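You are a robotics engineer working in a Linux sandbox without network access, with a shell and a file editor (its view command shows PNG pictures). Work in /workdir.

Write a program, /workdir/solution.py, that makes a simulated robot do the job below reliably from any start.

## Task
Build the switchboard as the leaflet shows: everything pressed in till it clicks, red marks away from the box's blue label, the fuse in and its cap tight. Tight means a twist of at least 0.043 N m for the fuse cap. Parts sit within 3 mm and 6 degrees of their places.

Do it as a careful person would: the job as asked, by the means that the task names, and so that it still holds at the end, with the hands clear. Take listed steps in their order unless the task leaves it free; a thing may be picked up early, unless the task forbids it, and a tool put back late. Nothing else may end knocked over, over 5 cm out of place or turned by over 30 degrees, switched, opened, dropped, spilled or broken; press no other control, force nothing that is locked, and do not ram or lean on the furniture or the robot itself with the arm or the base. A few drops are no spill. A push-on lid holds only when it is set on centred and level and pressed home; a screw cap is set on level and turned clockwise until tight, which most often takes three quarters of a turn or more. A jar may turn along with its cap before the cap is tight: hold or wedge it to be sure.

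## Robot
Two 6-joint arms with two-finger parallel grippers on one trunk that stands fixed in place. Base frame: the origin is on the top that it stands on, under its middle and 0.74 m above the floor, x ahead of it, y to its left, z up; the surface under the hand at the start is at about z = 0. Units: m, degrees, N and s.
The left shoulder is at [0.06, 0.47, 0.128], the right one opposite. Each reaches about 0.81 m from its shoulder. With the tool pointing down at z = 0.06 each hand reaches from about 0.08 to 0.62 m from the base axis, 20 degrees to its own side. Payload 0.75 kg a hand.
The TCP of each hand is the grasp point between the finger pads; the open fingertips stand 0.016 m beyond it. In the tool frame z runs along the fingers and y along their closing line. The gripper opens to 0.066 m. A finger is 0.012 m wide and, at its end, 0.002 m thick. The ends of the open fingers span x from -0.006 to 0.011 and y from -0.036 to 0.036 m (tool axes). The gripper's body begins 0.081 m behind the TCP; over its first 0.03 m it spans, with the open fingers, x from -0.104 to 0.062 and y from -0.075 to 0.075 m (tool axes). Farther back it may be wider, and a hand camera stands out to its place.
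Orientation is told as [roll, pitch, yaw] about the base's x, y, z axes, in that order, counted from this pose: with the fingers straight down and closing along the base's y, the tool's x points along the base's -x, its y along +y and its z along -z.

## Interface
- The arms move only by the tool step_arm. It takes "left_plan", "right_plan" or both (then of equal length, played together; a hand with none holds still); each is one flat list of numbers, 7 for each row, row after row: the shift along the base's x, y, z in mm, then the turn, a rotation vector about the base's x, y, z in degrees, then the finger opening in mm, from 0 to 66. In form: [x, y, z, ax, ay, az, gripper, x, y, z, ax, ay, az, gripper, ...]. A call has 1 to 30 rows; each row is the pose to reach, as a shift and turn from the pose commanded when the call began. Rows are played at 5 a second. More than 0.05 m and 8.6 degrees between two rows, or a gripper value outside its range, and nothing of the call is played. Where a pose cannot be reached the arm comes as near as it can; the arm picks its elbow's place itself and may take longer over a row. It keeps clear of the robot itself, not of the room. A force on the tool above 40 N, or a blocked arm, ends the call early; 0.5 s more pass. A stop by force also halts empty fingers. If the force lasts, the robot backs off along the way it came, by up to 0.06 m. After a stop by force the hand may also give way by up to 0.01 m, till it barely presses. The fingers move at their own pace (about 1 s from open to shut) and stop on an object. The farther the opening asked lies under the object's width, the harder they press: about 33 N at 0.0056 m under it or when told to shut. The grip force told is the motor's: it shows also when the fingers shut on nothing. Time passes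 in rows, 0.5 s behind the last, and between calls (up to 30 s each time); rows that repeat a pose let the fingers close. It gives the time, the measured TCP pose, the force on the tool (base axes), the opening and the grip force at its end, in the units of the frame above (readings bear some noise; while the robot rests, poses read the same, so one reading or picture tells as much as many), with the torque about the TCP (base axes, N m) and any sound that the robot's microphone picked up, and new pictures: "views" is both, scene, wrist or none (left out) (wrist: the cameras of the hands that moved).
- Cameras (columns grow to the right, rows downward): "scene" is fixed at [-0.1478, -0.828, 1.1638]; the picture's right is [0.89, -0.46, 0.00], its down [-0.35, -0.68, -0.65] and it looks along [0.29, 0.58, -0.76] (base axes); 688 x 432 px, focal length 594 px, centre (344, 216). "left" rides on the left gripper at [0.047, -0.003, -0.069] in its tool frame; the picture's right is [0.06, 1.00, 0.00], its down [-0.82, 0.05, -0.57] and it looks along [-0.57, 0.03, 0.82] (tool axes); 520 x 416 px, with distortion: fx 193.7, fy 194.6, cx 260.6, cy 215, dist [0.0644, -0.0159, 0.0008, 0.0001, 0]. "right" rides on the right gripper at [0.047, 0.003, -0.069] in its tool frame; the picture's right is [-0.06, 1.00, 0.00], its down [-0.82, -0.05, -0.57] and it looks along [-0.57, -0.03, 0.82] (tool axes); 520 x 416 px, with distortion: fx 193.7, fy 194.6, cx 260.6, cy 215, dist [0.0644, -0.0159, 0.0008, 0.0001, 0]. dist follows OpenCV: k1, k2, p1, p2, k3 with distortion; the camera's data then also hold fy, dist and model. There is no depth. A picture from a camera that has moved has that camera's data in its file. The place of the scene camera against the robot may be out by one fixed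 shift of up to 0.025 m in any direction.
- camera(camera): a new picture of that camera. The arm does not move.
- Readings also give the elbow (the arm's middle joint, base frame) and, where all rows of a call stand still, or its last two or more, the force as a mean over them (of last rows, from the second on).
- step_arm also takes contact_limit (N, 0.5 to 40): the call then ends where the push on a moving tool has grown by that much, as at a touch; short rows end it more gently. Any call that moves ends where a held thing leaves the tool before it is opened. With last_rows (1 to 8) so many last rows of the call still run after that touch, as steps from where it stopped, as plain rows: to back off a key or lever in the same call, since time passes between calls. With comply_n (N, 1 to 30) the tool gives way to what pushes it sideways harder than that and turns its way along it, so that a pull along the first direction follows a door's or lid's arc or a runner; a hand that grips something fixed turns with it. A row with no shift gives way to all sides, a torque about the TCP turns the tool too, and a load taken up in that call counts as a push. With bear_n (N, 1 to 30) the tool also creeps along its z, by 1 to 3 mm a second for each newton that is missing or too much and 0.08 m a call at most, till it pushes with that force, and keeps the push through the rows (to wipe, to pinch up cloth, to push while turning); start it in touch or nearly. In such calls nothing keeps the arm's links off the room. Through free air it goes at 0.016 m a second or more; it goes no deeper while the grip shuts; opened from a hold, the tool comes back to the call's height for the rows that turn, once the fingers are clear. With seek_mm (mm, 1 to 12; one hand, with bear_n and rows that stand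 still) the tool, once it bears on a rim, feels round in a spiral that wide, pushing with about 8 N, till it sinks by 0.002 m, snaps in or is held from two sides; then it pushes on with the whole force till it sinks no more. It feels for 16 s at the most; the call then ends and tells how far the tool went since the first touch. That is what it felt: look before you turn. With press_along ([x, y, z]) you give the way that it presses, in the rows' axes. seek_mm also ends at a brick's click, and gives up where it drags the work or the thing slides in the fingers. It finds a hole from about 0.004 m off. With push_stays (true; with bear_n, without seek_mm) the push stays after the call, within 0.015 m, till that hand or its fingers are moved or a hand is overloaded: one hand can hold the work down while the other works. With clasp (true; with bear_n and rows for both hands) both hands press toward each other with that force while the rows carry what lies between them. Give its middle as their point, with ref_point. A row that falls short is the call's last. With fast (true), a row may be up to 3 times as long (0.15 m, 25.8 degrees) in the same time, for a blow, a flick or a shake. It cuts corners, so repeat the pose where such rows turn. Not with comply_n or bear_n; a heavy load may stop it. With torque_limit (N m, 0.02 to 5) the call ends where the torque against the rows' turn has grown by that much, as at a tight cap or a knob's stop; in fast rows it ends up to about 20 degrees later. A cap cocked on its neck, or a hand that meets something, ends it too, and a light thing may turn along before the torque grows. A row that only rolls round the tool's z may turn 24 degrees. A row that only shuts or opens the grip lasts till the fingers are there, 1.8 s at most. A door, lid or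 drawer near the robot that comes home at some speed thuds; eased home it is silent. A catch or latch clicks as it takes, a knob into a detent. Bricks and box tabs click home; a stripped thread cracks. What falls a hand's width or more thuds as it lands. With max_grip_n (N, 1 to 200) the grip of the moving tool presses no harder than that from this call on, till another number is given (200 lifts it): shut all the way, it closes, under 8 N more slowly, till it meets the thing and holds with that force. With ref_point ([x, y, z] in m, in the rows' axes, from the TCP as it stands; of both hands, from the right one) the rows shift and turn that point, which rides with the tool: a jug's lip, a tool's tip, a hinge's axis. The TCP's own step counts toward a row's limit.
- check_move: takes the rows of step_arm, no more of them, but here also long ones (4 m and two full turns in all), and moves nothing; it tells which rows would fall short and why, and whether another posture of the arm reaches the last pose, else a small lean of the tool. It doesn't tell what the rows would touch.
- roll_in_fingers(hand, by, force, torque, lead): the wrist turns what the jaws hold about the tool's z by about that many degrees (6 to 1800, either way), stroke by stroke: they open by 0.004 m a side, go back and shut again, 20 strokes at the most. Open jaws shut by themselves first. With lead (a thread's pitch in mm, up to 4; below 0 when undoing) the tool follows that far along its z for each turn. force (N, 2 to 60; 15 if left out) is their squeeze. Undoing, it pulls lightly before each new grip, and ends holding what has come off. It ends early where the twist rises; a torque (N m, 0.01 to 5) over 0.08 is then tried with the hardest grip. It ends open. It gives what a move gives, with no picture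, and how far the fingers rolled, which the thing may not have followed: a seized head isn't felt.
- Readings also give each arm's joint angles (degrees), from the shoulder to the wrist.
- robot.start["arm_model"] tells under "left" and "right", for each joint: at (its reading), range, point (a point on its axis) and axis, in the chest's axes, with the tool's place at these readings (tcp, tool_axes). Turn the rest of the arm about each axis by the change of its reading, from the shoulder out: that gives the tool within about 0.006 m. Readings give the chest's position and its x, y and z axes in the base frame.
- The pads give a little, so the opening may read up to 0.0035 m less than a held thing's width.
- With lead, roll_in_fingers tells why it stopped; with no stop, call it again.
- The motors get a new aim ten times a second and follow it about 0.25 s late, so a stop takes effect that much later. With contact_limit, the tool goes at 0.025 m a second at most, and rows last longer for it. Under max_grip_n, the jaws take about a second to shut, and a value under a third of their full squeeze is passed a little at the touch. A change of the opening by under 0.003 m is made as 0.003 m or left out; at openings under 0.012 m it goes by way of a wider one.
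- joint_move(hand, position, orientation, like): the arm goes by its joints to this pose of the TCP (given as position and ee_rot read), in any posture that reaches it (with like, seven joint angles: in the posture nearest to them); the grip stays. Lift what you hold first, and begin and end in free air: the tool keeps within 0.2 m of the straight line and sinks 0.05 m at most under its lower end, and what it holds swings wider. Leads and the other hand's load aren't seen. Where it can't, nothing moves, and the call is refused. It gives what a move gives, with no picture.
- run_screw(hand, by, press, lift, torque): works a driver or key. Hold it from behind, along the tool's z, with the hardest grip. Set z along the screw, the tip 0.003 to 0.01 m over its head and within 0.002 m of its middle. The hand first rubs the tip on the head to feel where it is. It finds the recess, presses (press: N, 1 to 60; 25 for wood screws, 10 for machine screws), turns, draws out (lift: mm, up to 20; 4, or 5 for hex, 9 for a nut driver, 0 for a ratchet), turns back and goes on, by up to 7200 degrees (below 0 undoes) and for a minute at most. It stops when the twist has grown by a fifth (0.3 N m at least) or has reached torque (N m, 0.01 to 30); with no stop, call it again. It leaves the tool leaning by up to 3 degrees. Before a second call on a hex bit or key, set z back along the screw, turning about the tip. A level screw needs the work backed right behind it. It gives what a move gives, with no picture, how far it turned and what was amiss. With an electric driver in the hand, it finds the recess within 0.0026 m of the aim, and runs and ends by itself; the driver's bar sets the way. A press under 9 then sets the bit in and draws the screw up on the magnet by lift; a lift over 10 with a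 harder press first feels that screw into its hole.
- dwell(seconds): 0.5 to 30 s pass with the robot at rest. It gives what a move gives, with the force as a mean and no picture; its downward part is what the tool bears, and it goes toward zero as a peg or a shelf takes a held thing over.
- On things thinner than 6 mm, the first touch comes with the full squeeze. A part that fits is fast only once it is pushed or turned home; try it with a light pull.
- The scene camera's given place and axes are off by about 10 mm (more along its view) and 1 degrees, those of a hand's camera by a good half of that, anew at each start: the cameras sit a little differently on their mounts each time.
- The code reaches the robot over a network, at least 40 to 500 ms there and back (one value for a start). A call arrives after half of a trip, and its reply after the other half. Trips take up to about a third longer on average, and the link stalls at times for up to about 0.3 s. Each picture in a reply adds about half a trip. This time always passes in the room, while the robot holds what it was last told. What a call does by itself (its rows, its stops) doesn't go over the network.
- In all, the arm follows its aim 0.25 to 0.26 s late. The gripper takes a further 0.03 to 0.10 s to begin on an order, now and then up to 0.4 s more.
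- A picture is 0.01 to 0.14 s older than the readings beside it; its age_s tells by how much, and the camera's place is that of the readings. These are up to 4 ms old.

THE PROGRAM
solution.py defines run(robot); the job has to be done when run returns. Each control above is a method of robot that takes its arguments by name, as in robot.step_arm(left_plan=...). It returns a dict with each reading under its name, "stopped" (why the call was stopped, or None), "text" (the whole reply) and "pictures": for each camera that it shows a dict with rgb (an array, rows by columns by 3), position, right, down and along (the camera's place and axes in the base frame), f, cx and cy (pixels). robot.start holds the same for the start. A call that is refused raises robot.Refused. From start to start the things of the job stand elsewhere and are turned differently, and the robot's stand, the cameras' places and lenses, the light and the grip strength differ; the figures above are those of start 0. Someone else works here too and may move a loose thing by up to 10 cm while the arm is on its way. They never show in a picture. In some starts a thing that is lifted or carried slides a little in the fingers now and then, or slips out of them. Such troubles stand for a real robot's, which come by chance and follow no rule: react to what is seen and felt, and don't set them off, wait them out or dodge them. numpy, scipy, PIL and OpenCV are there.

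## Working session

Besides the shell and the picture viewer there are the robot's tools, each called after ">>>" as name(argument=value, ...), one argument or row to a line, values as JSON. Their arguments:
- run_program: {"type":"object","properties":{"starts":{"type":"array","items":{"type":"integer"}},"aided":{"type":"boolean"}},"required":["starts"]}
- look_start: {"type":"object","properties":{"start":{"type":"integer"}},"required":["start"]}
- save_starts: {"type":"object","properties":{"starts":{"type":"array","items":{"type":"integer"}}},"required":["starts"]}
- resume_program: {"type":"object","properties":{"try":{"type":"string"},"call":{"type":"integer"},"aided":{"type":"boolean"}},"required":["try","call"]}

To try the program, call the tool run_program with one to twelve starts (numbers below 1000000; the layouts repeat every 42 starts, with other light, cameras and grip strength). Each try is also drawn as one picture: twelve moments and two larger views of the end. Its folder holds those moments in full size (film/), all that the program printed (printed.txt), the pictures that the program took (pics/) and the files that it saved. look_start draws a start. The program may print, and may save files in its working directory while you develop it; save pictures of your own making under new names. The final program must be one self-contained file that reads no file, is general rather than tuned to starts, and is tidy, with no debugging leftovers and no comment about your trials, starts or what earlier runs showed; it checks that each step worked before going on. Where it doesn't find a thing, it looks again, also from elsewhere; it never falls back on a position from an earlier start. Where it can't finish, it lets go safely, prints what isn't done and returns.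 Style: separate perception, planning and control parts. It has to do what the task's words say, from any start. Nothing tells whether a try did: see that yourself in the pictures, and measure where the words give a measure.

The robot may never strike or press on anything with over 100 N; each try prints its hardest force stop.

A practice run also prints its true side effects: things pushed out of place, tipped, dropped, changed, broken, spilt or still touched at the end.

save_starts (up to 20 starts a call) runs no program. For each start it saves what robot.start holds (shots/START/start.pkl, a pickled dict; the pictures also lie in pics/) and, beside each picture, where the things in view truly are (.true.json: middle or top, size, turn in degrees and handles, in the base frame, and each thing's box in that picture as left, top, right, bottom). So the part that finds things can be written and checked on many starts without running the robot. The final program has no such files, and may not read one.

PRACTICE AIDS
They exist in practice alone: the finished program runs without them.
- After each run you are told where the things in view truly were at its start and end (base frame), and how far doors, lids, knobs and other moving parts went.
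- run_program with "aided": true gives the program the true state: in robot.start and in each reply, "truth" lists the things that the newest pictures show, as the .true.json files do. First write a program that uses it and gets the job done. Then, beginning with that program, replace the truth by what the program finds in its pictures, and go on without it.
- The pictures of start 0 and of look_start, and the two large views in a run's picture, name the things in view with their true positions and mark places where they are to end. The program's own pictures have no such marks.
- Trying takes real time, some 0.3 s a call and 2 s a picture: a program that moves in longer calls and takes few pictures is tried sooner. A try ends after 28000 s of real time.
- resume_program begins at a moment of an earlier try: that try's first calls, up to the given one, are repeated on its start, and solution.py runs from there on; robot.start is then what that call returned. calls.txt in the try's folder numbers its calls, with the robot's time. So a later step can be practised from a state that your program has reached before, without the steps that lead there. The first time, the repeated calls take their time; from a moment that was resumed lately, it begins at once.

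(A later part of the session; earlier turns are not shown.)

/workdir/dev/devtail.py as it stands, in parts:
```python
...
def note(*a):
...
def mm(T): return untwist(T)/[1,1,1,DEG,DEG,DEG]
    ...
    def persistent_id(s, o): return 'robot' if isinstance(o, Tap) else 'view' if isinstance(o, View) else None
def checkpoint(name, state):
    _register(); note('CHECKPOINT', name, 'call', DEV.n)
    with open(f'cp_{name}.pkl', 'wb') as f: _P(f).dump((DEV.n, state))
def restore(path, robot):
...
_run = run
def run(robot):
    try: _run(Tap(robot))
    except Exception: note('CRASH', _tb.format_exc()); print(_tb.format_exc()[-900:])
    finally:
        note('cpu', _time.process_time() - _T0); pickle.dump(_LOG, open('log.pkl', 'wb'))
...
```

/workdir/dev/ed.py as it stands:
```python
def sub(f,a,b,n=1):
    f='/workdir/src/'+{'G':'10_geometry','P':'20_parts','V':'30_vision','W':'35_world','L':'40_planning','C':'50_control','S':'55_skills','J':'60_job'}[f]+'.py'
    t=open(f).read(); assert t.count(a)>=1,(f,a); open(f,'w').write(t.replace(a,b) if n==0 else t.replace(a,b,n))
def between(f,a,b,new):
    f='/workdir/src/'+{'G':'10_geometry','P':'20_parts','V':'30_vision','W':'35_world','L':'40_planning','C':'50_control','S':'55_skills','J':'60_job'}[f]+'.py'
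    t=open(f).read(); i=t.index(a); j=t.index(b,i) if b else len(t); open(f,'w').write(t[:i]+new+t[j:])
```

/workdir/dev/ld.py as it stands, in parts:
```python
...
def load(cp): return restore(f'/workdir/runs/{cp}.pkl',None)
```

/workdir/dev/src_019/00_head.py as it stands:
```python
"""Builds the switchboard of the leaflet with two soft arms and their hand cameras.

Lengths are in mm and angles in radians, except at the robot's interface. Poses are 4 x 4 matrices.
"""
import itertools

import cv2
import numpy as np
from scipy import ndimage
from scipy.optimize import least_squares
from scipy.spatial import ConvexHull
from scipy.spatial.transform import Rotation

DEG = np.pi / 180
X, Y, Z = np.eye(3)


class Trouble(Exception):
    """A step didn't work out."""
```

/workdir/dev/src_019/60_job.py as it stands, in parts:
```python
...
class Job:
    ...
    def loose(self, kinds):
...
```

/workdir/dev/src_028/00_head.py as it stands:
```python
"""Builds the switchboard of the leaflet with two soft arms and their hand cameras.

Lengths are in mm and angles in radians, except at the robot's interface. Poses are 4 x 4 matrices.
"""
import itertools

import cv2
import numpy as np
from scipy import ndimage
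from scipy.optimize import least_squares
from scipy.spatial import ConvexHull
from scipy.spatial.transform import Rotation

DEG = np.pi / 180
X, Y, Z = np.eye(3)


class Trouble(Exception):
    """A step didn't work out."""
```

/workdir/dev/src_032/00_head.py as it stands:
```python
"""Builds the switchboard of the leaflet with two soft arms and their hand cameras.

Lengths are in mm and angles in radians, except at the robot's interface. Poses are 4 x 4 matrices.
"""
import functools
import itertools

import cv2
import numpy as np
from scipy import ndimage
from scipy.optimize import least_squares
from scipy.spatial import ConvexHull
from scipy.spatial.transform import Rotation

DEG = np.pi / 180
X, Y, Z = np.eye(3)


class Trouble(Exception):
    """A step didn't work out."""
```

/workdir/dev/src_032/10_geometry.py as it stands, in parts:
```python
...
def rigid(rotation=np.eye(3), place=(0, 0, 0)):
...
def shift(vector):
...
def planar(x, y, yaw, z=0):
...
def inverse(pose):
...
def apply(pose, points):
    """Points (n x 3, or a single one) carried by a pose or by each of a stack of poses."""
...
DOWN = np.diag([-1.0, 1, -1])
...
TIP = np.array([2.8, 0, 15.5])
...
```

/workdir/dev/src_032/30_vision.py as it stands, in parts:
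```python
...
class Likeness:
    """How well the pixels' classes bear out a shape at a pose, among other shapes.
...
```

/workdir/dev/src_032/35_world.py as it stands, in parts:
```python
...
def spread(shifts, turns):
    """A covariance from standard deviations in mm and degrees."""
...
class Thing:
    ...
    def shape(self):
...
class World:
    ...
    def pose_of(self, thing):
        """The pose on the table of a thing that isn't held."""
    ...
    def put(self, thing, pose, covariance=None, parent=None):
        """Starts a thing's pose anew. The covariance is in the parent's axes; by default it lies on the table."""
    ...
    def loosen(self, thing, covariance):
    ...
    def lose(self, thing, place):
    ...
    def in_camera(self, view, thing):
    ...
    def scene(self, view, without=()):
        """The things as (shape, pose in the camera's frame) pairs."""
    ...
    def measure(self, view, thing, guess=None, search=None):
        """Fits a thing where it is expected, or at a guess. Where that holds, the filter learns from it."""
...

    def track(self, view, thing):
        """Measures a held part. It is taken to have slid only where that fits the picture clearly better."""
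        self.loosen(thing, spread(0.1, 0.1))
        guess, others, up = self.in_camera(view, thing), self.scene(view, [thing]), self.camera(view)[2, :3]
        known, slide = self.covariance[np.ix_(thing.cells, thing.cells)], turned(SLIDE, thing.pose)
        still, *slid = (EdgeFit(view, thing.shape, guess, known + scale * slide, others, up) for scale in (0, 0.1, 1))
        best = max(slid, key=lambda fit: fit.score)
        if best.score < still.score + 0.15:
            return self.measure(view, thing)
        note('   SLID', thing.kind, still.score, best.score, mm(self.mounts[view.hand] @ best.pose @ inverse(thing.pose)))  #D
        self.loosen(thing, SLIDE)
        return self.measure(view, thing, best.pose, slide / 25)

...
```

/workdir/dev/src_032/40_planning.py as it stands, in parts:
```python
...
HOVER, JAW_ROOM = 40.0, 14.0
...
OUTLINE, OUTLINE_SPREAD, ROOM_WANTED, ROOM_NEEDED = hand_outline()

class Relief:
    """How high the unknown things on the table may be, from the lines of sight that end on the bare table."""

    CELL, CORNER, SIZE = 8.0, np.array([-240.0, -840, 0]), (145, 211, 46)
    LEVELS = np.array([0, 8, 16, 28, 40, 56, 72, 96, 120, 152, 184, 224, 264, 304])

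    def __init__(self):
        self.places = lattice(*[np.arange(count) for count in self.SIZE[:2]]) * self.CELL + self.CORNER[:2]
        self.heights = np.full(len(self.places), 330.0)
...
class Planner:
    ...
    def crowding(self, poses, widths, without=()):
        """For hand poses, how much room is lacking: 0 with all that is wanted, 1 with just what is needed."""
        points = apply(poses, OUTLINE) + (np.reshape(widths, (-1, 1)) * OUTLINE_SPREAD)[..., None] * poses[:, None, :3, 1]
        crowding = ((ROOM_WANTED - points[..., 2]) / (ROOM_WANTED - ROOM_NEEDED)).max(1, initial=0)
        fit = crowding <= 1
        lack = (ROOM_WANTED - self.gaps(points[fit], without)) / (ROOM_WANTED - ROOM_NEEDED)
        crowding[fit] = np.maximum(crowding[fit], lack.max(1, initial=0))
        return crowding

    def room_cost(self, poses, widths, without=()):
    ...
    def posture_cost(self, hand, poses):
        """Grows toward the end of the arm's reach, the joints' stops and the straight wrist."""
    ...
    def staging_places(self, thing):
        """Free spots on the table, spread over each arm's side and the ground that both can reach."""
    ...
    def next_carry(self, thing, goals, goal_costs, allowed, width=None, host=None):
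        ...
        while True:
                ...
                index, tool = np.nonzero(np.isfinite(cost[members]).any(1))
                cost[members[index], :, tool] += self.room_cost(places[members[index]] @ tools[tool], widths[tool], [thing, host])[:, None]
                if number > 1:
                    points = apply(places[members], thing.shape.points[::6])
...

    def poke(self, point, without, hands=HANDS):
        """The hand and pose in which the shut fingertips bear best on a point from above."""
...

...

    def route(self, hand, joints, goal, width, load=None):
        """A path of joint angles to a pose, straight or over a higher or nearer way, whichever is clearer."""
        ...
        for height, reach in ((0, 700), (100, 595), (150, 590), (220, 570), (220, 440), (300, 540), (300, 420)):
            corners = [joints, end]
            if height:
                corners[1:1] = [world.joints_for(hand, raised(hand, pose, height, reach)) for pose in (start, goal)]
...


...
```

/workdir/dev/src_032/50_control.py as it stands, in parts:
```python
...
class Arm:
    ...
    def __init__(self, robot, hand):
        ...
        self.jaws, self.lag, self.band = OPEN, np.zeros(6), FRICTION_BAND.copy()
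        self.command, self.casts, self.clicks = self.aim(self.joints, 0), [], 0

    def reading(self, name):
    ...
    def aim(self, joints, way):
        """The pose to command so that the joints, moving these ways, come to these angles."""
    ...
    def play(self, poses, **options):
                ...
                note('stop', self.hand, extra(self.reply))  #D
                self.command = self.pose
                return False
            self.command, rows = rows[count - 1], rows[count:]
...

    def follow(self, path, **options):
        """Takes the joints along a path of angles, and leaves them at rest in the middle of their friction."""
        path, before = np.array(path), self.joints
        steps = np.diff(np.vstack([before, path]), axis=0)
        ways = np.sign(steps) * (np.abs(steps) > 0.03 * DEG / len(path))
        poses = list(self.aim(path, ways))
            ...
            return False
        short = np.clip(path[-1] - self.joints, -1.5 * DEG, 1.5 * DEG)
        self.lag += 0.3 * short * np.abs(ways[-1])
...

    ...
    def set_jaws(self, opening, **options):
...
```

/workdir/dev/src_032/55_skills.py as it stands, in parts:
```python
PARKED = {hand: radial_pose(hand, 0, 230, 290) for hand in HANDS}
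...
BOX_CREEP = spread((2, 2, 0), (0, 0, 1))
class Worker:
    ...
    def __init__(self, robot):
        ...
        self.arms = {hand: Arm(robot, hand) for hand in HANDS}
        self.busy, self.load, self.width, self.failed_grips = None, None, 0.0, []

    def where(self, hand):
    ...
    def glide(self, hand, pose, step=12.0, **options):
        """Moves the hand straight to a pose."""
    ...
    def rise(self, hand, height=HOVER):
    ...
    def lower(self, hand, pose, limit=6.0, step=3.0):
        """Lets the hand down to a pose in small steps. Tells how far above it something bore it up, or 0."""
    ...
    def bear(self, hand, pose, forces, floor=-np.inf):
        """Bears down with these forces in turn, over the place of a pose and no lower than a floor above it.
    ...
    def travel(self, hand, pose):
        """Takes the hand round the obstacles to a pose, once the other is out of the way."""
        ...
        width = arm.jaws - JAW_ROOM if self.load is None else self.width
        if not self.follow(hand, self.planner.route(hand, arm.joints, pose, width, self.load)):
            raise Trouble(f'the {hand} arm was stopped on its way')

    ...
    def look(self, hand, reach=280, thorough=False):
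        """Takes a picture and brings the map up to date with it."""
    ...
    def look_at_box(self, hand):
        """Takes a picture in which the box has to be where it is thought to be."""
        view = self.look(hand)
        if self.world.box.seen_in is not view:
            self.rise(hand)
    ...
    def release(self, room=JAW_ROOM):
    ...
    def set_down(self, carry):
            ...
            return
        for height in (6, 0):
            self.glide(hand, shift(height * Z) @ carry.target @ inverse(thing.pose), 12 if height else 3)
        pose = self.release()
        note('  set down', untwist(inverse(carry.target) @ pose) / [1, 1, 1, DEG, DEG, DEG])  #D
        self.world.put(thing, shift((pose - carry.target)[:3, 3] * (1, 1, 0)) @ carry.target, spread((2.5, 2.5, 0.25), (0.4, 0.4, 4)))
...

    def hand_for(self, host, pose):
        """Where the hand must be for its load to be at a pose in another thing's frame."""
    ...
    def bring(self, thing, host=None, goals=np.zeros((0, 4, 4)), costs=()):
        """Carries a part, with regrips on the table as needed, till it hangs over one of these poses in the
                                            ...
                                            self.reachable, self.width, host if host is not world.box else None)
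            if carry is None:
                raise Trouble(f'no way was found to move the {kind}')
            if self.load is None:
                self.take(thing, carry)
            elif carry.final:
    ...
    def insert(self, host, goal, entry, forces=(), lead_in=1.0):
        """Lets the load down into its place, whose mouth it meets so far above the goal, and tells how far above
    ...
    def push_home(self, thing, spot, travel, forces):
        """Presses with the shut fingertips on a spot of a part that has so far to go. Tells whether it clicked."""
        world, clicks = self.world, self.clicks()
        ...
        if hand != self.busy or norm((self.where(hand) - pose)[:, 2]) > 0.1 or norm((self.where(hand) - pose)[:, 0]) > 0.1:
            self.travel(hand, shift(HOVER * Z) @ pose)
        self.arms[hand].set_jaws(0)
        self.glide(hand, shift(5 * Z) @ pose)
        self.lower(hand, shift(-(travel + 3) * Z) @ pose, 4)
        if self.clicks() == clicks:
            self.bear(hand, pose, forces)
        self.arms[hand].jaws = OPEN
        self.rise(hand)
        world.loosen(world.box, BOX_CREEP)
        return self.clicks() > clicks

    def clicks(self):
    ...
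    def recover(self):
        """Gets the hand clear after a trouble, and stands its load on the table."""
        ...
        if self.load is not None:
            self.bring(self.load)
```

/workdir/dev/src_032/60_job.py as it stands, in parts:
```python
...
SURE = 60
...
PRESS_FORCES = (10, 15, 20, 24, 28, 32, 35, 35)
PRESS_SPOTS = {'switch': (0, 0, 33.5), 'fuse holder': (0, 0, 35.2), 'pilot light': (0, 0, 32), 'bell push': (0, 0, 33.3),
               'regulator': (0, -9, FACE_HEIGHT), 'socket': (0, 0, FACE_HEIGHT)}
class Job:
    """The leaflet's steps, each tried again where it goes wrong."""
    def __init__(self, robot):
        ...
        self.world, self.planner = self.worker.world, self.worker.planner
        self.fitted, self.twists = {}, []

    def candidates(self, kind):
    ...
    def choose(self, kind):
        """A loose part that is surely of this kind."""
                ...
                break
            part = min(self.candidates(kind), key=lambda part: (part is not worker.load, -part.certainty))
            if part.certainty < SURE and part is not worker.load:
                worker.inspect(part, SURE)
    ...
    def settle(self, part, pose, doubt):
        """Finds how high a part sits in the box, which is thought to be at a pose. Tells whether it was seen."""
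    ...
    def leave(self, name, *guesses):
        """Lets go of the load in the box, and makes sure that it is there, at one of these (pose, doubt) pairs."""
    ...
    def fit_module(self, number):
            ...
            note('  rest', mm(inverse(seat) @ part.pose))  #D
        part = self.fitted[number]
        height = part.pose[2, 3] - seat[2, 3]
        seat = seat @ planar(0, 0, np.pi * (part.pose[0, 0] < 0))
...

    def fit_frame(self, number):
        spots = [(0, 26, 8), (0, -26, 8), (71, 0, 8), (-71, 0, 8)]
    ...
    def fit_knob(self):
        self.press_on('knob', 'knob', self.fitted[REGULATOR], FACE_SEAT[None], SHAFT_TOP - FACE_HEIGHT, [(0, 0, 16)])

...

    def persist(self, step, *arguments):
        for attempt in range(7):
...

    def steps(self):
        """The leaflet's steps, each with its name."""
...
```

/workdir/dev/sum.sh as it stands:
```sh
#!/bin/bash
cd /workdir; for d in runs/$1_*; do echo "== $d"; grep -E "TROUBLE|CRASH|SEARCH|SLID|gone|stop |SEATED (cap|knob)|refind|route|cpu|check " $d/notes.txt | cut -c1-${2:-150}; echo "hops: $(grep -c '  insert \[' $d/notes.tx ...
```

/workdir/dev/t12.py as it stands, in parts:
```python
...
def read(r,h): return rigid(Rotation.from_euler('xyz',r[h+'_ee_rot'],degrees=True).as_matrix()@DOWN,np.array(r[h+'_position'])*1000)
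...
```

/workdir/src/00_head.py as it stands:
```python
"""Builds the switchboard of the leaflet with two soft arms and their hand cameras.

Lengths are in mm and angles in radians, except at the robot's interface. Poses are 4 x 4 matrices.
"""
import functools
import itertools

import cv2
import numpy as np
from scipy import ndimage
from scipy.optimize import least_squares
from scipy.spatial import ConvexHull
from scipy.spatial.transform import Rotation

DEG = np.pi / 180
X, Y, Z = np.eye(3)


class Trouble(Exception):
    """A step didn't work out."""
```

```bash
cd /workdir; echo "G,P,V,W,L,C,S,J='GPVWLCSJ'" >> dev/ed.py; cat > dev/x_go.py <<'E'

def run(robot):
    job = restore('/workdir/runs/CP.pkl', robot)
    job.worker.troubles = Trouble, robot.Refused, np.linalg.LinAlgError
    job.earlier_clicks = job.worker.clicks()
    for arm in job.worker.arms.values(): arm.adrift = getattr(arm, 'adrift', False)
    job.work(list(job.steps())[-LEFT:])
E
PYTHONPATH=dev python - <<'E'
from ed import *
# --- control: the command is unsure after a stop
sub(C,"        self.command, self.casts, self.clicks = self.aim(self.joints, 0), [], 0\n",
      "        self.command, self.adrift = self.aim(self.joints, 0), False\n        self.casts, self.clicks = [], 0\n")
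sub(C,"                self.command = self.pose\n","                self.command, self.adrift = self.aim(self.joints, 0), True\n")
sub(C,'''        """Takes the joints along a path of angles, and leaves them at rest in the middle of their friction."""''',
'''        """Takes the joints along a path of angles, and leaves them at rest in the middle of their friction.

        What they fall short by teaches their lag or, after a stop, where the robot's command stands.
        """''')
sub(C,"        short = np.clip(path[-1]","        if self.adrift:\n            self.command, self.adrift = self.aim(self.joints, 0), False\n            return True\n        short = np.clip(path[-1]")
# --- world: slides
sub(W,"if best.score < still.score + 0.15:","if best.score < max(still.score + 0.15, 0.72):")
# --- planning
sub(L,'''class Relief:''','''def hand_points(poses, widths):
    """The outlines of hands at these poses, their jaws about things of these widths."""
    return apply(poses, OUTLINE) + (np.reshape(widths, (-1, 1)) * OUTLINE_SPREAD)[..., None] * poses[:, None, :3, 1]


def off_the_table(poses, widths, most=9):
    """Hand poses, raised as far as they need to be to keep clear of the table."""
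    lack = (ROOM_NEEDED + 0.3 - hand_points(poses, widths)[..., 2]).max(1, initial=0)
    return shift(np.minimum(lack, most)[:, None] * Z) @ poses


class Relief:''')
sub(L,"        points = apply(poses, OUTLINE) + (np.reshape(widths, (-1, 1)) * OUTLINE_SPREAD)[..., None] * poses[:, None, :3, 1]\n        crowding","        points = hand_points(poses, widths)\n        crowding")
sub(L,"                cost[members[index], :, tool] += self.room_cost(places[members[index]] @ tools[tool], widths[tool], [thing, host])[:, None]\n",
"""                poses, as_held = places[members[index]] @ tools[tool], np.isinf(grip_costs[tool])
                poses[as_held] = off_the_table(poses[as_held], widths[tool][as_held])
                cost[members[index], :, tool] += self.room_cost(poses, widths[tool], [thing, host])[:, None]
""")
sub(L,'''    def poke(self''','''    def laying_pose(self, thing, width):
        """Where the hand, pointing down, can let its load down on the table just as it hangs."""
        height = max(-apply(rigid(DOWN) @ thing.pose, thing.shape.corners)[:, 2].min(), TIP[2] + 2)
        yaws = np.arange(0, 360, 30) * DEG
        poses = np.concatenate([planar(x, y, yaws, height) for x, y, _ in self.staging_places(thing)]) @ rigid(DOWN)
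        return poses[(self.posture_cost(thing.parent, shift(HOVER * Z) @ poses) + 9 * self.crowding(poses, width)).argmin()]

    def poke(self''')
sub(L,"def route(self, hand, joints, goal, width, load=None):","def route(self, hand, joints, goal, width, load=None, lowest=0):")
sub(L,"            corners = [joints, end]\n","            if height < lowest:\n                continue\n            corners = [joints, end]\n")
# --- skills
sub(S,'''        if not self.follow(hand, self.planner.route(hand, arm.joints, pose, width, self.load)):
            raise Trouble(f'the {hand} arm was stopped on its way')''',
'''        for lowest in (0, 220, 300):
            if self.follow(hand, self.planner.route(hand, arm.joints, pose, width, self.load, lowest)):
                return
        raise Trouble(f'the {hand} arm was stopped on its way')''')
sub(S,'''        """Takes a picture in which the box has to be where it is thought to be."""
        view = self.look(hand)
        if self.world.box.seen_in is not view:''','''        """Takes a picture in which the box, or most of what is in it, has to be where it is thought to be."""
        view = self.look(hand)
        if self.world.box.seen_in is not view and not self.world.measure_contents(view):''')
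sub(W,'''    def track(self''','''    def measure_contents(self, view):
        """Measures the parts in the box that are in view. Tells whether most are where they should be."""
        parts = [part for part in self.things if part.parent is self.box
                 and Likeness(view, part.shape, self.in_camera(view, part), self.scene(view, [part])).shown > 0.2]
        return sum(self.measure(view, part) for part in parts) > max(len(parts) / 2, 1)

    def track(self''')
between(S,"        for height in (6, 0):\n            self.glide(hand, shift(height * Z) @ carry.target","        pose = self.release()\n        note('  set down'",
'''        lowest = off_the_table((carry.target @ inverse(thing.pose))[None], self.width)[0]
        self.glide(hand, shift(6 * Z) @ lowest)
        self.glide(hand, lowest, 3)
''')
sub(S,'''    def hand_for(self''','''    def lay_down(self):
        """Gets rid of a load that is held so awkwardly that it can't be stood anywhere."""
        thing, hand = self.load, self.load.parent
        pose = self.planner.laying_pose(thing, self.width)
        self.travel(hand, shift(HOVER * Z) @ pose)
        self.glide(hand, shift(8 * Z) @ pose)
        self.lower(hand, pose)
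        self.world.lose(thing, self.release(2 * JAW_ROOM)[:3, 3])
        self.rise(hand, 2 * HOVER)

    def hand_for(self''')
sub(S,'''            if carry is None:
                raise''','''            if carry is None:
                if self.load is not None and not host:
                    self.lay_down()
                raise''')
sub(S,'''        """Presses with the shut fingertips on a spot of a part that has so far to go. Tells whether it clicked."""''',
      '''        """Presses with the shut fingertips on a spot of a part that has so far to go, till it clicks."""''')
sub(S,'''            self.travel(hand, shift(HOVER * Z) @ pose)
        self.arms[hand].set_jaws(0)
''','''            self.travel(hand, shift(HOVER * Z) @ pose)
            before = world.pose_of(thing)
            self.look_at_box(hand)
            pose = world.pose_of(thing) @ inverse(before) @ pose
        self.arms[hand].set_jaws(0)
''')
sub(S,"        world.loosen(world.box, BOX_CREEP)\n        return self.clicks() > clicks\n","        world.loosen(world.box, BOX_CREEP)\n")
sub(S,'''            self.bring(self.load)''','''            self.bring(self.load)

    def withdraw(self):
        """Leaves the hands empty and clear of everything, as far as that can be done."""
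        for move in (self.recover, self.recover, lambda: self.busy and self.travel(self.busy, PARKED[self.busy])):
            with contextlib.suppress(*self.troubles):
                move()''')
sub(S,"self.busy, self.load, self.width, self.failed_grips = None, None, 0.0, []","self.busy, self.load, self.width, self.failed_grips = None, None, 0.0, []\n        self.troubles = Trouble, robot.Refused, np.linalg.LinAlgError")
# --- job
sub(J,"        self.fitted, self.twists = {}, []\n","        self.fitted, self.twists, self.earlier_clicks = {}, [], 0\n")
sub(J,"key=lambda part: (part is not worker.load, -part.certainty))","key=lambda part: (part.parent is None, -part.certainty))")
sub(J,"if part.certainty < SURE and part is not worker.load:","if part.certainty < SURE and part.parent is None:")
between(J,"        part = self.fitted[number]\n        height","    def fit_frame(",'''        self.press_home(number, seat @ planar(0, 0, np.pi * (self.fitted[number].pose[0, 0] < 0)), [PRESS_SPOTS[kind]] * 3)

    def clicked(self):
        return self.worker.clicks() > self.earlier_clicks

    def press_home(self, name, seat, spots):
        """Presses a part on these spots till it clicks. Unless it does so, or sits flush after all, it counts as loose."""
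        part = self.fitted[name]
        for spot in spots:
            if not self.clicked():
                self.worker.push_home(part, spot, part.pose[2, 3] - seat[2, 3] + 1, PRESS_FORCES)
                seen = self.settle(part, seat, 1.5) or self.settle(part, shift(5 * Z) @ seat, 4)
                note('  pushed', part.kind, seen, self.clicked(), mm(inverse(seat) @ part.pose))  #D
        if not self.clicked() and part.pose[2, 3] - seat[2, 3] > 1.5:
            del self.fitted[name]
            raise Trouble(f'the {part.kind} did not click')
        note('  SEATED', name, part.kind, self.clicked(), mm(inverse(seat) @ part.pose))  #D
        self.world.put(part, seat, spread(0.2, 0.3), self.world.box)

    def press_on(self, name, kind, host, seats, entry, spots):
        """Sets a frame or the knob on and presses it home, in the grip or else with the fingertips."""
        worker, world = self.worker, self.world
        in_box = inverse(world.box.pose) @ world.pose_of(host)
        if name not in self.fitted:
            goal = worker.bring(self.choose(kind), host, seats, np.zeros(len(seats)))
            worker.insert(host, goal, entry, (8, 10), 1.3)
            if not self.clicked():
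                worker.bear(worker.busy, worker.hand_for(host, goal), PRESS_FORCES)
            self.leave(name, (in_box @ goal, 1.5))
        self.press_home(name, max(in_box @ seats, key=lambda seat: seat[:3, 0] @ self.fitted[name].pose[:3, 0]), spots)

''')
sub(J,"[(0, 0, 16)])","[(0, 0, 16)] * 2)")
between(J,"    def persist(","    def steps(",'''    def persist(self, step):
        """Tries a step till it works. Gives None then, or else the last trouble."""
        self.earlier_clicks, last = self.worker.clicks(), None
        for _ in range(8):
            try:
                if last:
                    self.worker.recover()
                step()
                return None
            except self.worker.troubles as trouble:
                note('TROUBLE', trouble)  #D
                last = trouble
        return last

''')
between(J,"\n\ndef run(robot)",None,'''
    def work(self, steps):
        """Takes the steps in their order, as far as they work, and leaves the hands clear."""
        for done, (_, step) in enumerate(steps):
            trouble = self.persist(step)
            if trouble:
                print(f'Stopped: {trouble}. Not done:', ', '.join(name for name, _ in steps[done:]))
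                break
            checkpoint(str(len(steps) - done - 1), self)  #D
        self.worker.withdraw()


def run(robot):
    job = Job(robot)
    job.work(list(job.steps()))
''')
s=open('src/00_head.py').read().replace("import functools","import contextlib\nimport functools"); open('src/00_head.py','w').write(s)
E
grep -n "push_home" src/*.py; sed -i 's/^def checkpoint(name, state):/def checkpoint(name, state):\n    state.worker.troubles, keep = None, state.worker.troubles\n    try: _checkpoint(name, state)\n    finally: state.worker.troubles = keep\ndef _checkpoint(name, state):/' dev/devtail.py; python dev/build.py; sed -n 733,735p /dev/null; grep -n "frame" runs/032_start107/notes.txt | cut -c1-190 | head -60
```

```text
src/55_skills.py:362:    def push_home(self, thing, spot, travel, forces):
src/60_job.py:86:                self.worker.push_home(part, spot, part.pose[2, 3] - seat[2, 3] + 1, PRESS_FORCES)
2328 lines
22:[68 p32]   adopt? frame True [ 549. -357.    4.] score 0.94 in 0.99 around 0.93 shown 0.78 0
28:[68 p32]   adopt? frame True [354. 260.   5.] score 0.99 in 0.93 around 0.91 shown 1.00 0
306:[686 p146]   plan frame 7.39 [('r', 0, 7, 0.0), ('r', 1, 7, 0.4)] 2 2
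307:[688 p147]   take frame 16 True [ 0.1   0.07  0.03 -0.05  0.07 -0.04]
308:[690 p148]   take frame 0 True [ 0.09  0.06  0.03 -0.04  0.07 -0.06]
311:[694 p149]   plan frame 0.45 [('r', 1, 7, 0.4)] 1 1
320:[716 p153]   SEATED frame 0 1 [-0.03  0.09  0.3  -0.07 -0.05 -0.17]
322:[716 p153]   plan frame 7.55 [('l', 0, 7, 0.0), ('l', 1, 7, 0.5)] 2 2
323:[720 p154]   take frame 16 True [-0.05  0.03  0.02 -0.   -0.    0.  ]
324:[722 p155]   take frame 0 True [-0.05  0.03  0.03 -0.01 -0.    0.01]
327:[728 p156]   plan frame 0.64 [('l', 1, 7, 0.6)] 1 1
328:[733 p158]    SLID frame 0.67 0.97 [ 2.57 -0.41 -0.92  0.15 -0.49  0.23]
330:[735 p159]    SLID frame 0.75 0.92 [-2.98 -0.02  0.01 -0.36  1.44 -0.58]
352:[780 p162]   SEATED frame 1 1 [-0.06 -0.01  0.44 -0.06  0.03  0.09]
```

>>> run_program(
  starts=[88,98,122,124,117,138],
)

```text
start 88: the program ran to its end; ended at 2210 s after 1092 calls; force stops 0; side effects: none; picture: runs/033_start88/film.png
truly, at the start (base frame, m): switchboard box middle [0.298, 0.117, 0.02], turned 8.0 degrees; cartridge fuse middle [0.257, -0.254, 0.021], turned -80.0 degrees; switch module middle [0.271, 0.313, 0.011], turned -151.0 degrees; socket module middle [0.093, 0.052, 0.016], turned -34.0 degrees; switch module middle [0.254, -0.089, 0.011], turned 108.0 degrees; socket module middle [0.232, -0.418, 0.016], turned -120.0 degrees; fuse holder module middle [0.079, -0.072, 0.011], turned -83.0 degrees; pilot light module middle [0.147, 0.372, 0.01], turned -102.0 degrees; switch module middle [0.0, 0.266, 0.011], turned 39.0 degrees; bell push module middle [0.203, 0.272, 0.01], turned -98.0 degrees; fan regulator module middle [0.176, -0.196, 0.021], turned 65.0 degrees; regulator knob middle [-0.01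, -0.259, 0.008], turned 126.0 degrees; fuse cap middle [0.405, -0.166, 0.009], turned 101.0 degrees; cover frame middle [0.428, 0.315, 0.004], turned -93.0 degrees; cover frame middle [0.389, -0.353, 0.004], turned -114.0 degrees; switchboard leaflet middle [0.563, -0.019, 0.133], turned -90.0 degrees
truly, at the end (base frame, m): switchboard box middle [0.298, 0.116, 0.02], turned 7.0 degrees; switch module middle [0.304, 0.156, 0.035], turned 7.0 degrees; socket module middle [0.338, 0.16, 0.034], turned 8.0 degrees; switch module middle [0.238, 0.147, 0.035], turned 7.0 degrees; socket module middle [0.271, 0.151, 0.034], turned 7.0 degrees; fuse holder module middle [0.248, 0.07, 0.036], turned -173.0 degrees; pilot light module middle [0.27, 0.073, 0.034], turned -173.0 degrees; switch module middle [0.292, 0.076, 0.035], turned 7.0 degrees; bell push module middle [0.314, 0.079, 0.035], turned 7.0 degrees; fan regulator module middle [0.348, 0.083, 0.039], turned 7.0 degrees; regulator knob middle [0.348, 0.083, 0.058], turned 12.0 degrees; fuse cap middle [0.248, 0.07, 0.058], turned 69.0 degrees; cover frame middle [0.303, 0.077, 0.044], turned 8.0 degrees; cover frame middle [0.293, 0.154, 0.044], turned 7.0 degrees; lamp oil bowl middle [0.28, 0.515, 0.012], turned -90.0 degrees; wide lamp collar middle [0.16, 0.52, 0.006], turned -90.0 degrees

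start 98: the program ran to its end; ended at 1914 s after 762 calls; force stops 0; side effects: none; picture: runs/033_start98/film.png
truly, at the start (base frame, m): switchboard box middle [0.29, -0.019, 0.02], turned 83.0 degrees; switch module middle [0.47, 0.103, 0.011], turned 9.0 degrees; socket module middle [0.381, 0.12, 0.016], turned -175.0 degrees; switch module middle [0.283, 0.224, 0.011], turned 121.0 degrees; socket module middle [0.451, -0.151, 0.016], turned -131.0 degrees; fuse holder module middle [0.13, -0.008, 0.011], turned 8.0 degrees; pilot light module middle [0.232, 0.122, 0.01], turned -61.0 degrees; switch module middle [0.142, 0.188, 0.011], turned -46.0 degrees; bell push module middle [0.143, 0.118, 0.01], turned -118.0 degrees; fan regulator module middle [0.085, -0.35, 0.021], turned -86.0 degrees; regulator knob middle [0.469, -0.078, 0.008], turned 125.0 degrees; fuse cap middle [0.299, -0.459, 0.009], turned -62.0 degrees; cover frame middle [0.405, 0.266, 0.004], turned 72.0 degrees; cover frame middle [0.322, -0.293, 0.004], turned -74.0 degrees; switchboard leaflet middle [0.619, -0.045, 0.133], turned -90.0 degrees; fuse block middle [0.195, -0.248, 0.008], turned -67.0 degrees
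truly, at the end (base frame, m): switchboard box middle [0.292, -0.02, 0.02], turned 83.0 degrees; cartridge fuse middle [0.195, -0.248, 0.021], turned -67.0 degrees; switch module middle [0.246, -0.07, 0.035], turned 82.0 degrees; socket module middle [0.259, 0.03, 0.034], turned 83.0 degrees; switch module middle [0.329, -0.036, 0.035], turned 83.0 degrees; socket module middle [0.25, -0.037, 0.034], turned 83.0 degrees; fuse holder module middle [0.323, -0.081, 0.036], turned -97.0 degrees; pilot light module middle [0.326, -0.058, 0.034], turned 82.0 degrees; switch module middle [0.254, -0.004, 0.035], turned 82.0 degrees; bell push module middle [0.331, -0.014, 0.035], turned 82.0 degrees; fan regulator module middle [0.085, -0.35, 0.021], turned -86.0 degrees; regulator knob middle [0.469, -0.078, 0.008], turned 125.0 degrees; fuse cap middle [0.299, -0.459, 0.009], turned -62.0 degrees; cover frame middle [0.405, 0.266, 0.004], turned 72.0 degrees; cover frame middle [0.322, -0.293, 0.004], turned -74.0 degrees; long lamp stem middle [0.21, 0.55, 0.04], turned -90.0 degrees
Stopped: the right arm was stopped on its way. Not done: module 9 (regulator), cover frame 1, cover frame 2, knob, fuse, fuse cap

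start 122: the program ran to its end; ended at 1132 s after 545 calls; force stops 0; side effects: none; picture: runs/033_start122/film.png
truly, at the start (base frame, m): switchboard box middle [0.44, -0.001, 0.02], turned -111.0 degrees; cartridge fuse middle [0.418, -0.351, 0.021], turned -100.0 degrees; switch module middle [0.275, 0.23, 0.011], turned -86.0 degrees; socket module middle [0.566, -0.295, 0.016], turned -130.0 degrees; switch module middle [0.269, -0.002, 0.011], turned -59.0 degrees; socket module middle [0.156, 0.086, 0.016], turned 8.0 degrees; fuse holder module middle [0.103, 0.194, 0.011], turned 13.0 degrees; pilot light module middle [0.284, 0.14, 0.01], turned -89.0 degrees; switch module middle [0.277, 0.314, 0.011], turned -124.0 degrees; bell push module middle [0.487, 0.161, 0.01], turned -44.0 degrees; fan regulator module middle [0.291, -0.099, 0.021], turned 20.0 degrees; regulator knob middle [0.347, 0.161, 0.008], turned -128.0 degrees; fuse cap middle [0.278, -0.344, 0.009], turned -47.0 degrees; cover frame middle [0.446, 0.286, 0.004], turned -28.0 degrees; cover frame middle [0.406, -0.264, 0.004], turned 3.0 degrees; fuse block middle [0.418, -0.351, 0.008], turned -100.0 degrees
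truly, at the end (base frame, m): switchboard box middle [0.44, -0.001, 0.02], turned -111.0 degrees; switch module middle [0.275, 0.23, 0.011], turned -86.0 degrees; socket module middle [0.566, -0.295, 0.016], turned -130.0 degrees; switch module middle [0.269, -0.002, 0.011], turned -59.0 degrees; socket module middle [0.156, 0.086, 0.016], turned 8.0 degrees; fuse holder module middle [0.103, 0.194, 0.011], turned 13.0 degrees; pilot light module middle [0.284, 0.14, 0.01], turned -89.0 degrees; switch module middle [0.277, 0.314, 0.011], turned -124.0 degrees; bell push module middle [0.487, 0.161, 0.01], turned -44.0 degrees; fan regulator module middle [0.291, -0.099, 0.021], turned 20.0 degrees; regulator knob middle [0.347, 0.161, 0.008], turned -128.0 degrees; fuse cap middle [0.278, -0.344, 0.009], turned -47.0 degrees; cover frame middle [0.446, 0.286, 0.004], turned -28.0 degrees; cover frame middle [0.406, -0.264, 0.004], turned 3.0 degrees; wide lamp collar middle [0.26, 0.52, 0.006], turned -90.0 degrees; long lamp stem middle [0.26, 0.6, 0.04], turned -90.0 degrees
Stopped: the box was not found. Not done: finding the parts, module 1 (switch), module 2 (socket), module 3 (switch), module 4 (socket), module 5 (fuse holder), module 6 (pilot light), module 7 (switch), module 8 (bell push), module 9 (regulator), cover frame 1, cover frame 2, knob, fuse, fuse cap

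start 124: the program ran to its end; ended at 3592 s after 1478 calls; force stops 1, the hardest at 40 N; side effects: welcome lamp leaflet was pushed out of place; picture: runs/033_start124/film.png
truly, at the start (base frame, m): switchboard box middle [0.266, 0.144, 0.02], turned -90.0 degrees; switch module middle [0.226, 0.282, 0.011], turned 164.0 degrees; socket module middle [0.174, 0.004, 0.016], turned -162.0 degrees; switch module middle [0.1, 0.242, 0.011], turned -81.0 degrees; socket module middle [0.115, -0.246, 0.016], turned -92.0 degrees; fuse holder module middle [0.099, -0.097, 0.011], turned -26.0 degrees; pilot light module middle [0.123, 0.169, 0.01], turned -162.0 degrees; switch module middle [0.069, 0.346, 0.011], turned 90.0 degrees; bell push module middle [0.4, 0.04, 0.01], turned 10.0 degrees; fan regulator module middle [0.191, -0.222, 0.021], turned -172.0 degrees; regulator knob middle [0.321, -0.32, 0.008], turned 42.0 degrees; fuse cap middle [0.135, 0.067, 0.009], turned -67.0 degrees; cover frame middle [0.45, 0.35, 0.004], turned -95.0 degrees; cover frame middle [0.34, -0.225, 0.004], turned -2.0 degrees; switchboard leaflet middle [0.565, 0.011, 0.133], turned -90.0 degrees; fuse block middle [0.204, -0.31, 0.008], turned -65.0 degrees
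truly, at the end (base frame, m): switchboard box middle [0.262, 0.147, 0.02], turned -89.0 degrees; cartridge fuse middle [0.204, -0.31, 0.021], turned -65.0 degrees; switch module middle [0.301, 0.137, 0.036], turned -89.0 degrees; socket module middle [0.301, 0.17, 0.034], turned -89.0 degrees; switch module middle [0.3, 0.204, 0.036], turned -89.0 degrees; socket module middle [0.302, 0.103, 0.034], turned -89.0 degrees; fuse holder module middle [0.222, 0.203, 0.036], turned -89.0 degrees; pilot light module middle [0.222, 0.18, 0.034], turned -89.0 degrees; switch module middle [0.069, 0.346, 0.011], turned 90.0 degrees; bell push module middle [0.4, 0.04, 0.01], turned 10.0 degrees; fan regulator module middle [0.191, -0.222, 0.021], turned -172.0 degrees; regulator knob middle [0.321, -0.32, 0.008], turned 42.0 degrees; fuse cap middle [0.135, 0.067, 0.009], turned -67.0 degrees; cover frame middle [0.45, 0.35, 0.004], turned -95.0 degrees; cover frame middle [0.34, -0.225, 0.004], turned -2.0 degrees; lamp oil bowl middle [0.28, 0.565, 0.012], turned -90.0 degrees
Stopped: the left arm was stopped on its way. Not done: module 7 (switch), module 8 (bell push), module 9 (regulator), cover frame 1, cover frame 2, knob, fuse, fuse cap

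start 117: the program ran to its end; ended at 2512 s after 1522 calls; force stops 0; side effects: none; picture: runs/033_start117/film.png
truly, at the start (base frame, m): switchboard box middle [0.394, -0.023, 0.02], turned -179.0 degrees; cartridge fuse middle [0.432, -0.279, 0.021], turned -96.0 degrees; switch module middle [0.266, -0.217, 0.011], turned 125.0 degrees; socket module middle [0.352, -0.231, 0.016], turned -103.0 degrees; switch module middle [0.203, 0.337, 0.011], turned -120.0 degrees; socket module middle [0.243, -0.054, 0.016], turned -165.0 degrees; fuse holder module middle [0.265, 0.057, 0.011], turned 178.0 degrees; pilot light module middle [0.31, 0.346, 0.01], turned -1.0 degrees; switch module middle [0.135, 0.052, 0.011], turned -139.0 degrees; bell push module middle [0.39, 0.267, 0.01], turned -30.0 degrees; fan regulator module middle [0.457, -0.367, 0.021], turned 20.0 degrees; regulator knob middle [0.346, -0.158, 0.008], turned 44.0 degrees; fuse cap middle [0.132, -0.238, 0.009], turned -67.0 degrees; cover frame middle [0.313, 0.137, 0.004], turned 9.0 degrees; cover frame middle [0.2, -0.502, 0.004], turned 111.0 degrees; fuse block middle [0.432, -0.279, 0.008], turned -96.0 degrees
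truly, at the end (base frame, m): switchboard box middle [0.395, -0.032, 0.02], turned -176.0 degrees; switch module middle [0.404, 0.008, 0.035], turned -176.0 degrees; socket module middle [0.42, -0.069, 0.034], turned -176.0 degrees; switch module middle [0.387, -0.071, 0.035], turned -176.0 degrees; socket module middle [0.353, -0.074, 0.034], turned -176.0 degrees; fuse holder module middle [0.449, 0.011, 0.036], turned 4.0 degrees; pilot light module middle [0.427, 0.009, 0.035], turned -177.0 degrees; switch module middle [0.454, -0.067, 0.036], turned -176.0 degrees; bell push module middle [0.382, 0.007, 0.035], turned -176.0 degrees; fan regulator module middle [0.348, 0.004, 0.039], turned -176.0 degrees; regulator knob middle [0.348, 0.004, 0.058], turned -175.0 degrees; fuse cap middle [0.449, 0.011, 0.058], turned 78.0 degrees; cover frame middle [0.393, 0.007, 0.044], turned 4.0 degrees; cover frame middle [0.398, -0.071, 0.044], turned 4.0 degrees; lamp oil bowl middle [0.33, 0.465, 0.012], turned -90.0 degrees; wide lamp collar middle [0.21, 0.47, 0.006], turned -90.0 degrees

start 138: the program ran to its end; ended at 2340 s after 1229 calls; force stops 0; side effects: none; picture: runs/033_start138/film.png
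truly, at the start (base frame, m): switchboard box middle [0.25, 0.005, 0.02], turned -90.0 degrees; switch module middle [0.101, 0.127, 0.011], turned 12.0 degrees; socket module middle [0.136, -0.269, 0.016], turned 51.0 degrees; switch module middle [0.26, 0.156, 0.011], turned -11.0 degrees; socket module middle [0.203, -0.18, 0.016], turned 48.0 degrees; fuse holder module middle [0.213, 0.39, 0.011], turned 74.0 degrees; pilot light module middle [0.392, 0.014, 0.01], turned -76.0 degrees; switch module middle [0.199, 0.3, 0.011], turned -65.0 degrees; bell push module middle [0.17, 0.209, 0.01], turned -150.0 degrees; fan regulator module middle [0.346, -0.359, 0.021], turned 141.0 degrees; regulator knob middle [0.4, 0.082, 0.008], turned 136.0 degrees; fuse cap middle [0.101, -0.348, 0.009], turned -153.0 degrees; cover frame middle [0.318, 0.298, 0.004], turned 76.0 degrees; cover frame middle [0.396, -0.138, 0.004], turned -85.0 degrees; switchboard leaflet middle [0.569, 0.005, 0.133], turned -90.0 degrees; fuse block middle [0.195, -0.354, 0.008], turned -66.0 degrees
truly, at the end (base frame, m): switchboard box middle [0.248, 0.005, 0.02], turned -91.0 degrees; switch module middle [0.21, 0.017, 0.036], turned -91.0 degrees; socket module middle [0.286, -0.041, 0.034], turned -91.0 degrees; switch module middle [0.288, 0.06, 0.035], turned -91.0 degrees; socket module middle [0.288, 0.026, 0.034], turned -91.0 degrees; fuse holder module middle [0.21, 0.062, 0.036], turned 88.0 degrees; pilot light module middle [0.21, 0.039, 0.034], turned 88.0 degrees; switch module middle [0.287, -0.008, 0.035], turned -92.0 degrees; bell push module middle [0.209, -0.006, 0.035], turned -92.0 degrees; fan regulator module middle [0.208, -0.039, 0.039], turned -92.0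 degrees; regulator knob middle [0.208, -0.039, 0.058], turned -90.0 degrees; fuse cap middle [0.21, 0.062, 0.058], turned 139.0 degrees; cover frame middle [0.287, 0.004, 0.044], turned 89.0 degrees; cover frame middle [0.209, 0.006, 0.044], turned -91.0 degrees; lamp oil bowl middle [0.28, 0.515, 0.012], turned -90.0 degrees; lamp finial middle [0.3, 0.625, 0.024], turned -90.0 degrees
```

```bash
cd /workdir; dev/sum.sh 033 170 | grep -v "route\|check " | awk '{k=$0; sub(/^\[[^]]*\] */,"",k); if (c[substr(k,1,40)]++<3 || /^==|^hops/) print}' | cut -c1-200 | head -90
```

```text
== runs/033_start117
[87 p36]    SLID switch 0.74 1.00 [-0.65  0.01  0.76  0.21  3.08  0.3 ]
[108 p40] stop right stopped in row 5 (right hand): the held thing left the tool; the commanded pose is now the measured one
[108 p40] TROUBLE the switch slipped out of the fingers
[182 p60]    SLID socket 0.48 0.79 [ 0.08  0.1   3.03  0.34 -0.83 -0.01]
[231 p72]    SLID switch 0.79 1.00 [-0.4   0.02  0.64 -0.06  1.63  0.07]
[389 p110] stop left heard: thud | stopped in row 5 (left hand): the held thing left the tool; the commanded pose is now the measured one
[389 p110] TROUBLE the fuse holder slipped out of the fingers
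[393 p111]   SEARCH [153.98  45.33   0.  ] [[529.0, -32.0, 15.0], [281.0, -44.0, 12.0], [273.0, -221.0, 18.0], [49.0, 30.0, 12.0], [620.0, -147.0, 19.0], [592.0, -97.0, 1
[643 p165]    SLID bell push 0.59 0.83 [ 1.38 -0.33 -1.4  -0.26 -0.82 -0.06]
[711 p181]    SLID frame 0.44 0.77 [ 3.22 -0.09 -0.1  -0.14 -7.87  0.06]
[719 p184] TROUBLE the box had moved
[747 p192]   refind 0.80 [ 0.88 16.01 -0.02 -0.   -0.02  1.03]
[747 p192] TROUBLE the box had moved
[844 p215]   SEATED knob knob True [-0.11  0.05  0.3   0.13 -0.26  0.21]
[854 p218]    SLID fuse 0.76 0.95 [ 1.66  0.27 -3.11  0.33 -0.43  0.14]
[901 p230]    SLID fuse cap 0.69 0.99 [0.04 0.11 0.25 0.1  0.04 0.08]
[1521 p319]   SEATED cap 728 True [ 0.15 -0.04 -1.1   0.03  0.03  0.  ]
[1522 p319] cpu 133.66
hops: 14 fails: 26
== runs/033_start122
[68 p32] TROUBLE the box was not found
[136 p64] TROUBLE the box was not found
[204 p96] TROUBLE the box was not found
[545 p256] cpu 83.95
hops: 0 fails: 0
== runs/033_start124
[473 p122]    SLID pilot light 0.28 0.99 [ 0.11 -0.01  2.65 -0.13 -0.32  0.06]
[503 p126]   SEARCH None [[466.0, 188.0, 20.0], [77.0, 328.0, 22.0], [467.0, 118.0, 20.0], [505.0, 605.0, 15.0], [335.0, 555.0, 12.0], [145.0, -248.0, 12.0], [333.0, -648
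[660 p193] TROUBLE no switch was found
[660 p193]   SEARCH None [[466.0, 188.0, 20.0], [497.0, -120.0, 22.0], [333.0, 567.0, 12.0], [326.0, -800.0, 22.0], [538.0, -81.0, 22.0], [164.0, 571.0, 10.0], [467.0, 11
[810 p258] TROUBLE no switch was found
[810 p258]   SEARCH None [[163.0, 572.0, 10.0], [497.0, -118.0, 22.0], [466.0, 188.0, 20.0], [153.0, 663.0, 10.0], [539.0, -81.0, 22.0], [329.0, 575.0, 12.0], [293.0, 688
[953 p322] TROUBLE no switch was found
[953 p322]   SEARCH None [[163.0, 572.0, 10.0], [155.0, 663.0, 10.0], [300.0, 682.0, 11.0], [497.0, -118.0, 22.0], [329.0, 576.0, 12.0], [541.0, -82.0, 22.0], [500.0, 232
[1093 p386]   SEARCH None [[163.0, 572.0, 10.0], [155.0, 662.0, 10.0], [499.0, -118.0, 22.0], [300.0, 682.0, 11.0], [445.0, 652.0, 22.0], [329.0, 576.0, 12.0], [542.0, -8
[1109 p391] stop left stops so far: 1, the hardest at 40 N | stopped in row 22 (left hand): the force on the tool passed its limit at 40 N (the readings are from after th
[1233 p449]   SEARCH None [[163.0, 572.0, 10.0], [168.0, 649.0, 11.0], [300.0, 682.0, 11.0], [445.0, 652.0, 22.0], [328.0, 577.0, 12.0], [499.0, -118.0, 22.0], [535.0, 22
[1369 p511]   SEARCH None [[163.0, 572.0, 10.0], [168.0, 648.0, 11.0], [300.0, 682.0, 11.0], [444.0, 651.0, 22.0], [328.0, 577.0, 12.0], [535.0, 222.0, 13.0], [499.0, -11
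[1454 p547] stop left left hand out of reach, approached as far as the arm can: row 16 (row 16: the arm would meet the robot's body; short by 0.011 m and 0.0 degrees) | s
[1455 p547] stop left left hand out of reach, approached as far as the arm can: row 11 (row 11: the arm would meet the robot's body; short by 0.011 m and 0.0 degrees) | s
[1456 p547] stop left left hand out of reach, approached as far as the arm can: row 23 (row 23: the arm would meet the robot's body; short by 0.009 m and 0.0 degrees) | s
[1456 p547] TROUBLE the left arm was stopped on its way
[1456 p547]   SEARCH None [[163.0, 572.0, 10.0], [167.0, 648.0, 11.0], [445.0, 649.0, 18.0], [300.0, 682.0, 11.0], [328.0, 576.0, 12.0], [535.0, 221.0, 14.0], [499.0, -11
[1476 p552] TROUBLE the left arm was stopped on its way
[1478 p552] cpu 249.55
hops: 6 fails: 10
== runs/033_start138
[82 p36]    SLID switch 0.16 0.98 [ 1.81  0.15  2.38  0.4  -1.1  -0.52]
[98 p41]    SLID switch 0.12 0.95 [ 0.05 -0.09  2.77 -0.41 -0.17 -0.13]
[295 p85]    SLID fuse holder 0.34 0.95 [ 4.7   0.19  5.99 -0.12  5.01  0.39]
[551 p140] stop left stopped in row 5 (left hand): the held thing left the tool; the commanded pose is now the measured one
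[551 p140] TROUBLE the bell push slipped out of the fingers
[551 p140]   SEARCH [113.2  127.28   0.  ] [[61.0, 6.0, 14.0], [335.0, 504.0, 12.0], [540.0, 518.0, 22.0], [473.0, -70.0, 19.0], [446.0, 456.0, 12.0], [480.0, 28.0, 22.0]
[612 p154] TROUBLE no way was found to move the fuse holder
[612 p154]   SEARCH [116.71 -85.78   0.  ] [[335.0, 507.0, 12.0], [61.0, 6.0, 14.0], [540.0, 518.0, 22.0], [473.0, -70.0, 19.0], [-34.0, 88.0, 10.0], [169.0, 600.0, 11.0]
[632 p159]    SLID fuse holder 0.52 0.86 [ 0.17 -0.11 -0.83 -0.13 -0.24 -0.08]
[650 p163] stop right heard: thud | stopped in row 13 (right hand): the held thing left the tool; the commanded pose is now the measured one
[650 p163] TROUBLE the fuse holder slipped out of the fingers
[650 p163]   SEARCH [ 117.9  -139.53    0.  ] [[335.0, 507.0, 12.0], [61.0, 6.0, 14.0], [540.0, 518.0, 22.0], [473.0, -70.0, 19.0], [-34.0, 88.0, 10.0], [169.0, 600.0, 11
[720 p189] TROUBLE the fuse holder is not clearly seen
[736 p192]    SLID fuse holder 0.58 0.88 [  9.52  -0.29   0.33  -0.29 -20.77   0.25]
[743 p192] TROUBLE no way was found to move the fuse holder
[743 p192]   SEARCH [115.36 -90.42   0.  ] [[336.0, 509.0, 12.0], [61.0, 5.0, 14.0], [172.0, 600.0, 11.0], [540.0, 518.0, 22.0], [474.0, -73.0, 18.0], [478.0, -8.0, 22.0]
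[846 p217]    SLID regulator 0.53 0.91 [-0.24 -0.13  7.25 -0.15 -0.71  0.11]
[873 p220]    SLID regulator 0.05 0.81 [-5.7  -0.17 -0.4  -0.38 22.11 -0.04]
[922 p230]    SLID frame 0.48 0.97 [-0.36  0.36 -1.2   0.08 -0.45  0.34]
[996 p245]   SEATED knob knob True [ 0.07 -0.   -0.85  0.05  0.13 -0.12]
[1228 p272]   SEATED cap 728 True [-0.04 -0.12 -0.29  0.04 -0.28  0.  ]
[1229 p272] cpu 142.15
hops: 17 fails: 14
== runs/033_start88
[433 p109] TROUBLE the left arm was stopped on its way
[449 p112] TROUBLE the grip on the pilot light is wrong
[474 p115]    SLID pilot light 0.72 0.98 [ 0.32  0.03  3.14  0.77 -7.74 -2.03]
[866 p200]   SEATED knob knob True [-0.05  0.08  0.45  0.08  0.02  0.02]
[869 p201] TROUBLE the fuse is not clearly seen
[872 p202] TROUBLE the fuse is not clearly seen
[1090 p230]   SEATED cap 728 True [ 0.04  0.07 -0.74 -0.01  0.02  0.  ]
[1092 p230] cpu 107.46
hops: 14 fails: 7
== runs/033_start98
[614 p151]   SEARCH None [[338.0, 421.0, 12.0], [514.0, -75.0, 20.0], [119.0, -8.0, 22.0], [378.0, 466.0, 12.0], [85.0, -351.0, 22.0], [521.0, 53.0, 22.0], [412.0, 121.0,
[630 p155] stop right right hand out of reach, approached as far as the arm can: row 9 (row 9: the arm would meet the robot's body; short by 0.023 m and 0.0 degrees)
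[631 p155] stop right right hand out of reach, approached as far as the arm can: row 12 (row 12: the arm would meet the robot's body; short by 0.024 m and 0.0 degrees)
[632 p155] stop right right hand out of reach, approached as far as the arm can: row 7 (row 7: joint 5 at its end (1 is at the shoulder); short by 0.011 m and 0.0 degrees
[632 p155] TROUBLE the right arm was stopped on its way
[632 p155]   SEARCH None [[338.0, 421.0, 12.0], [379.0, 467.0, 12.0], [514.0, -75.0, 20.0], [119.0, -8.0, 22.0], [211.0, 471.0, 10.0], [85.0, -351.0, 22.0], [521.0, 53.0,
[651 p159] TROUBLE the right arm was stopped on its way
[651 p159]   SEARCH None [[338.0, 421.0, 12.0], [212.0, 471.0, 10.0], [379.0, 468.0, 12.0], [514.0, -75.0, 20.0], [220.0, 548.0, 11.0], [119.0, -8.0, 22.0], [348.0, 589.0
```

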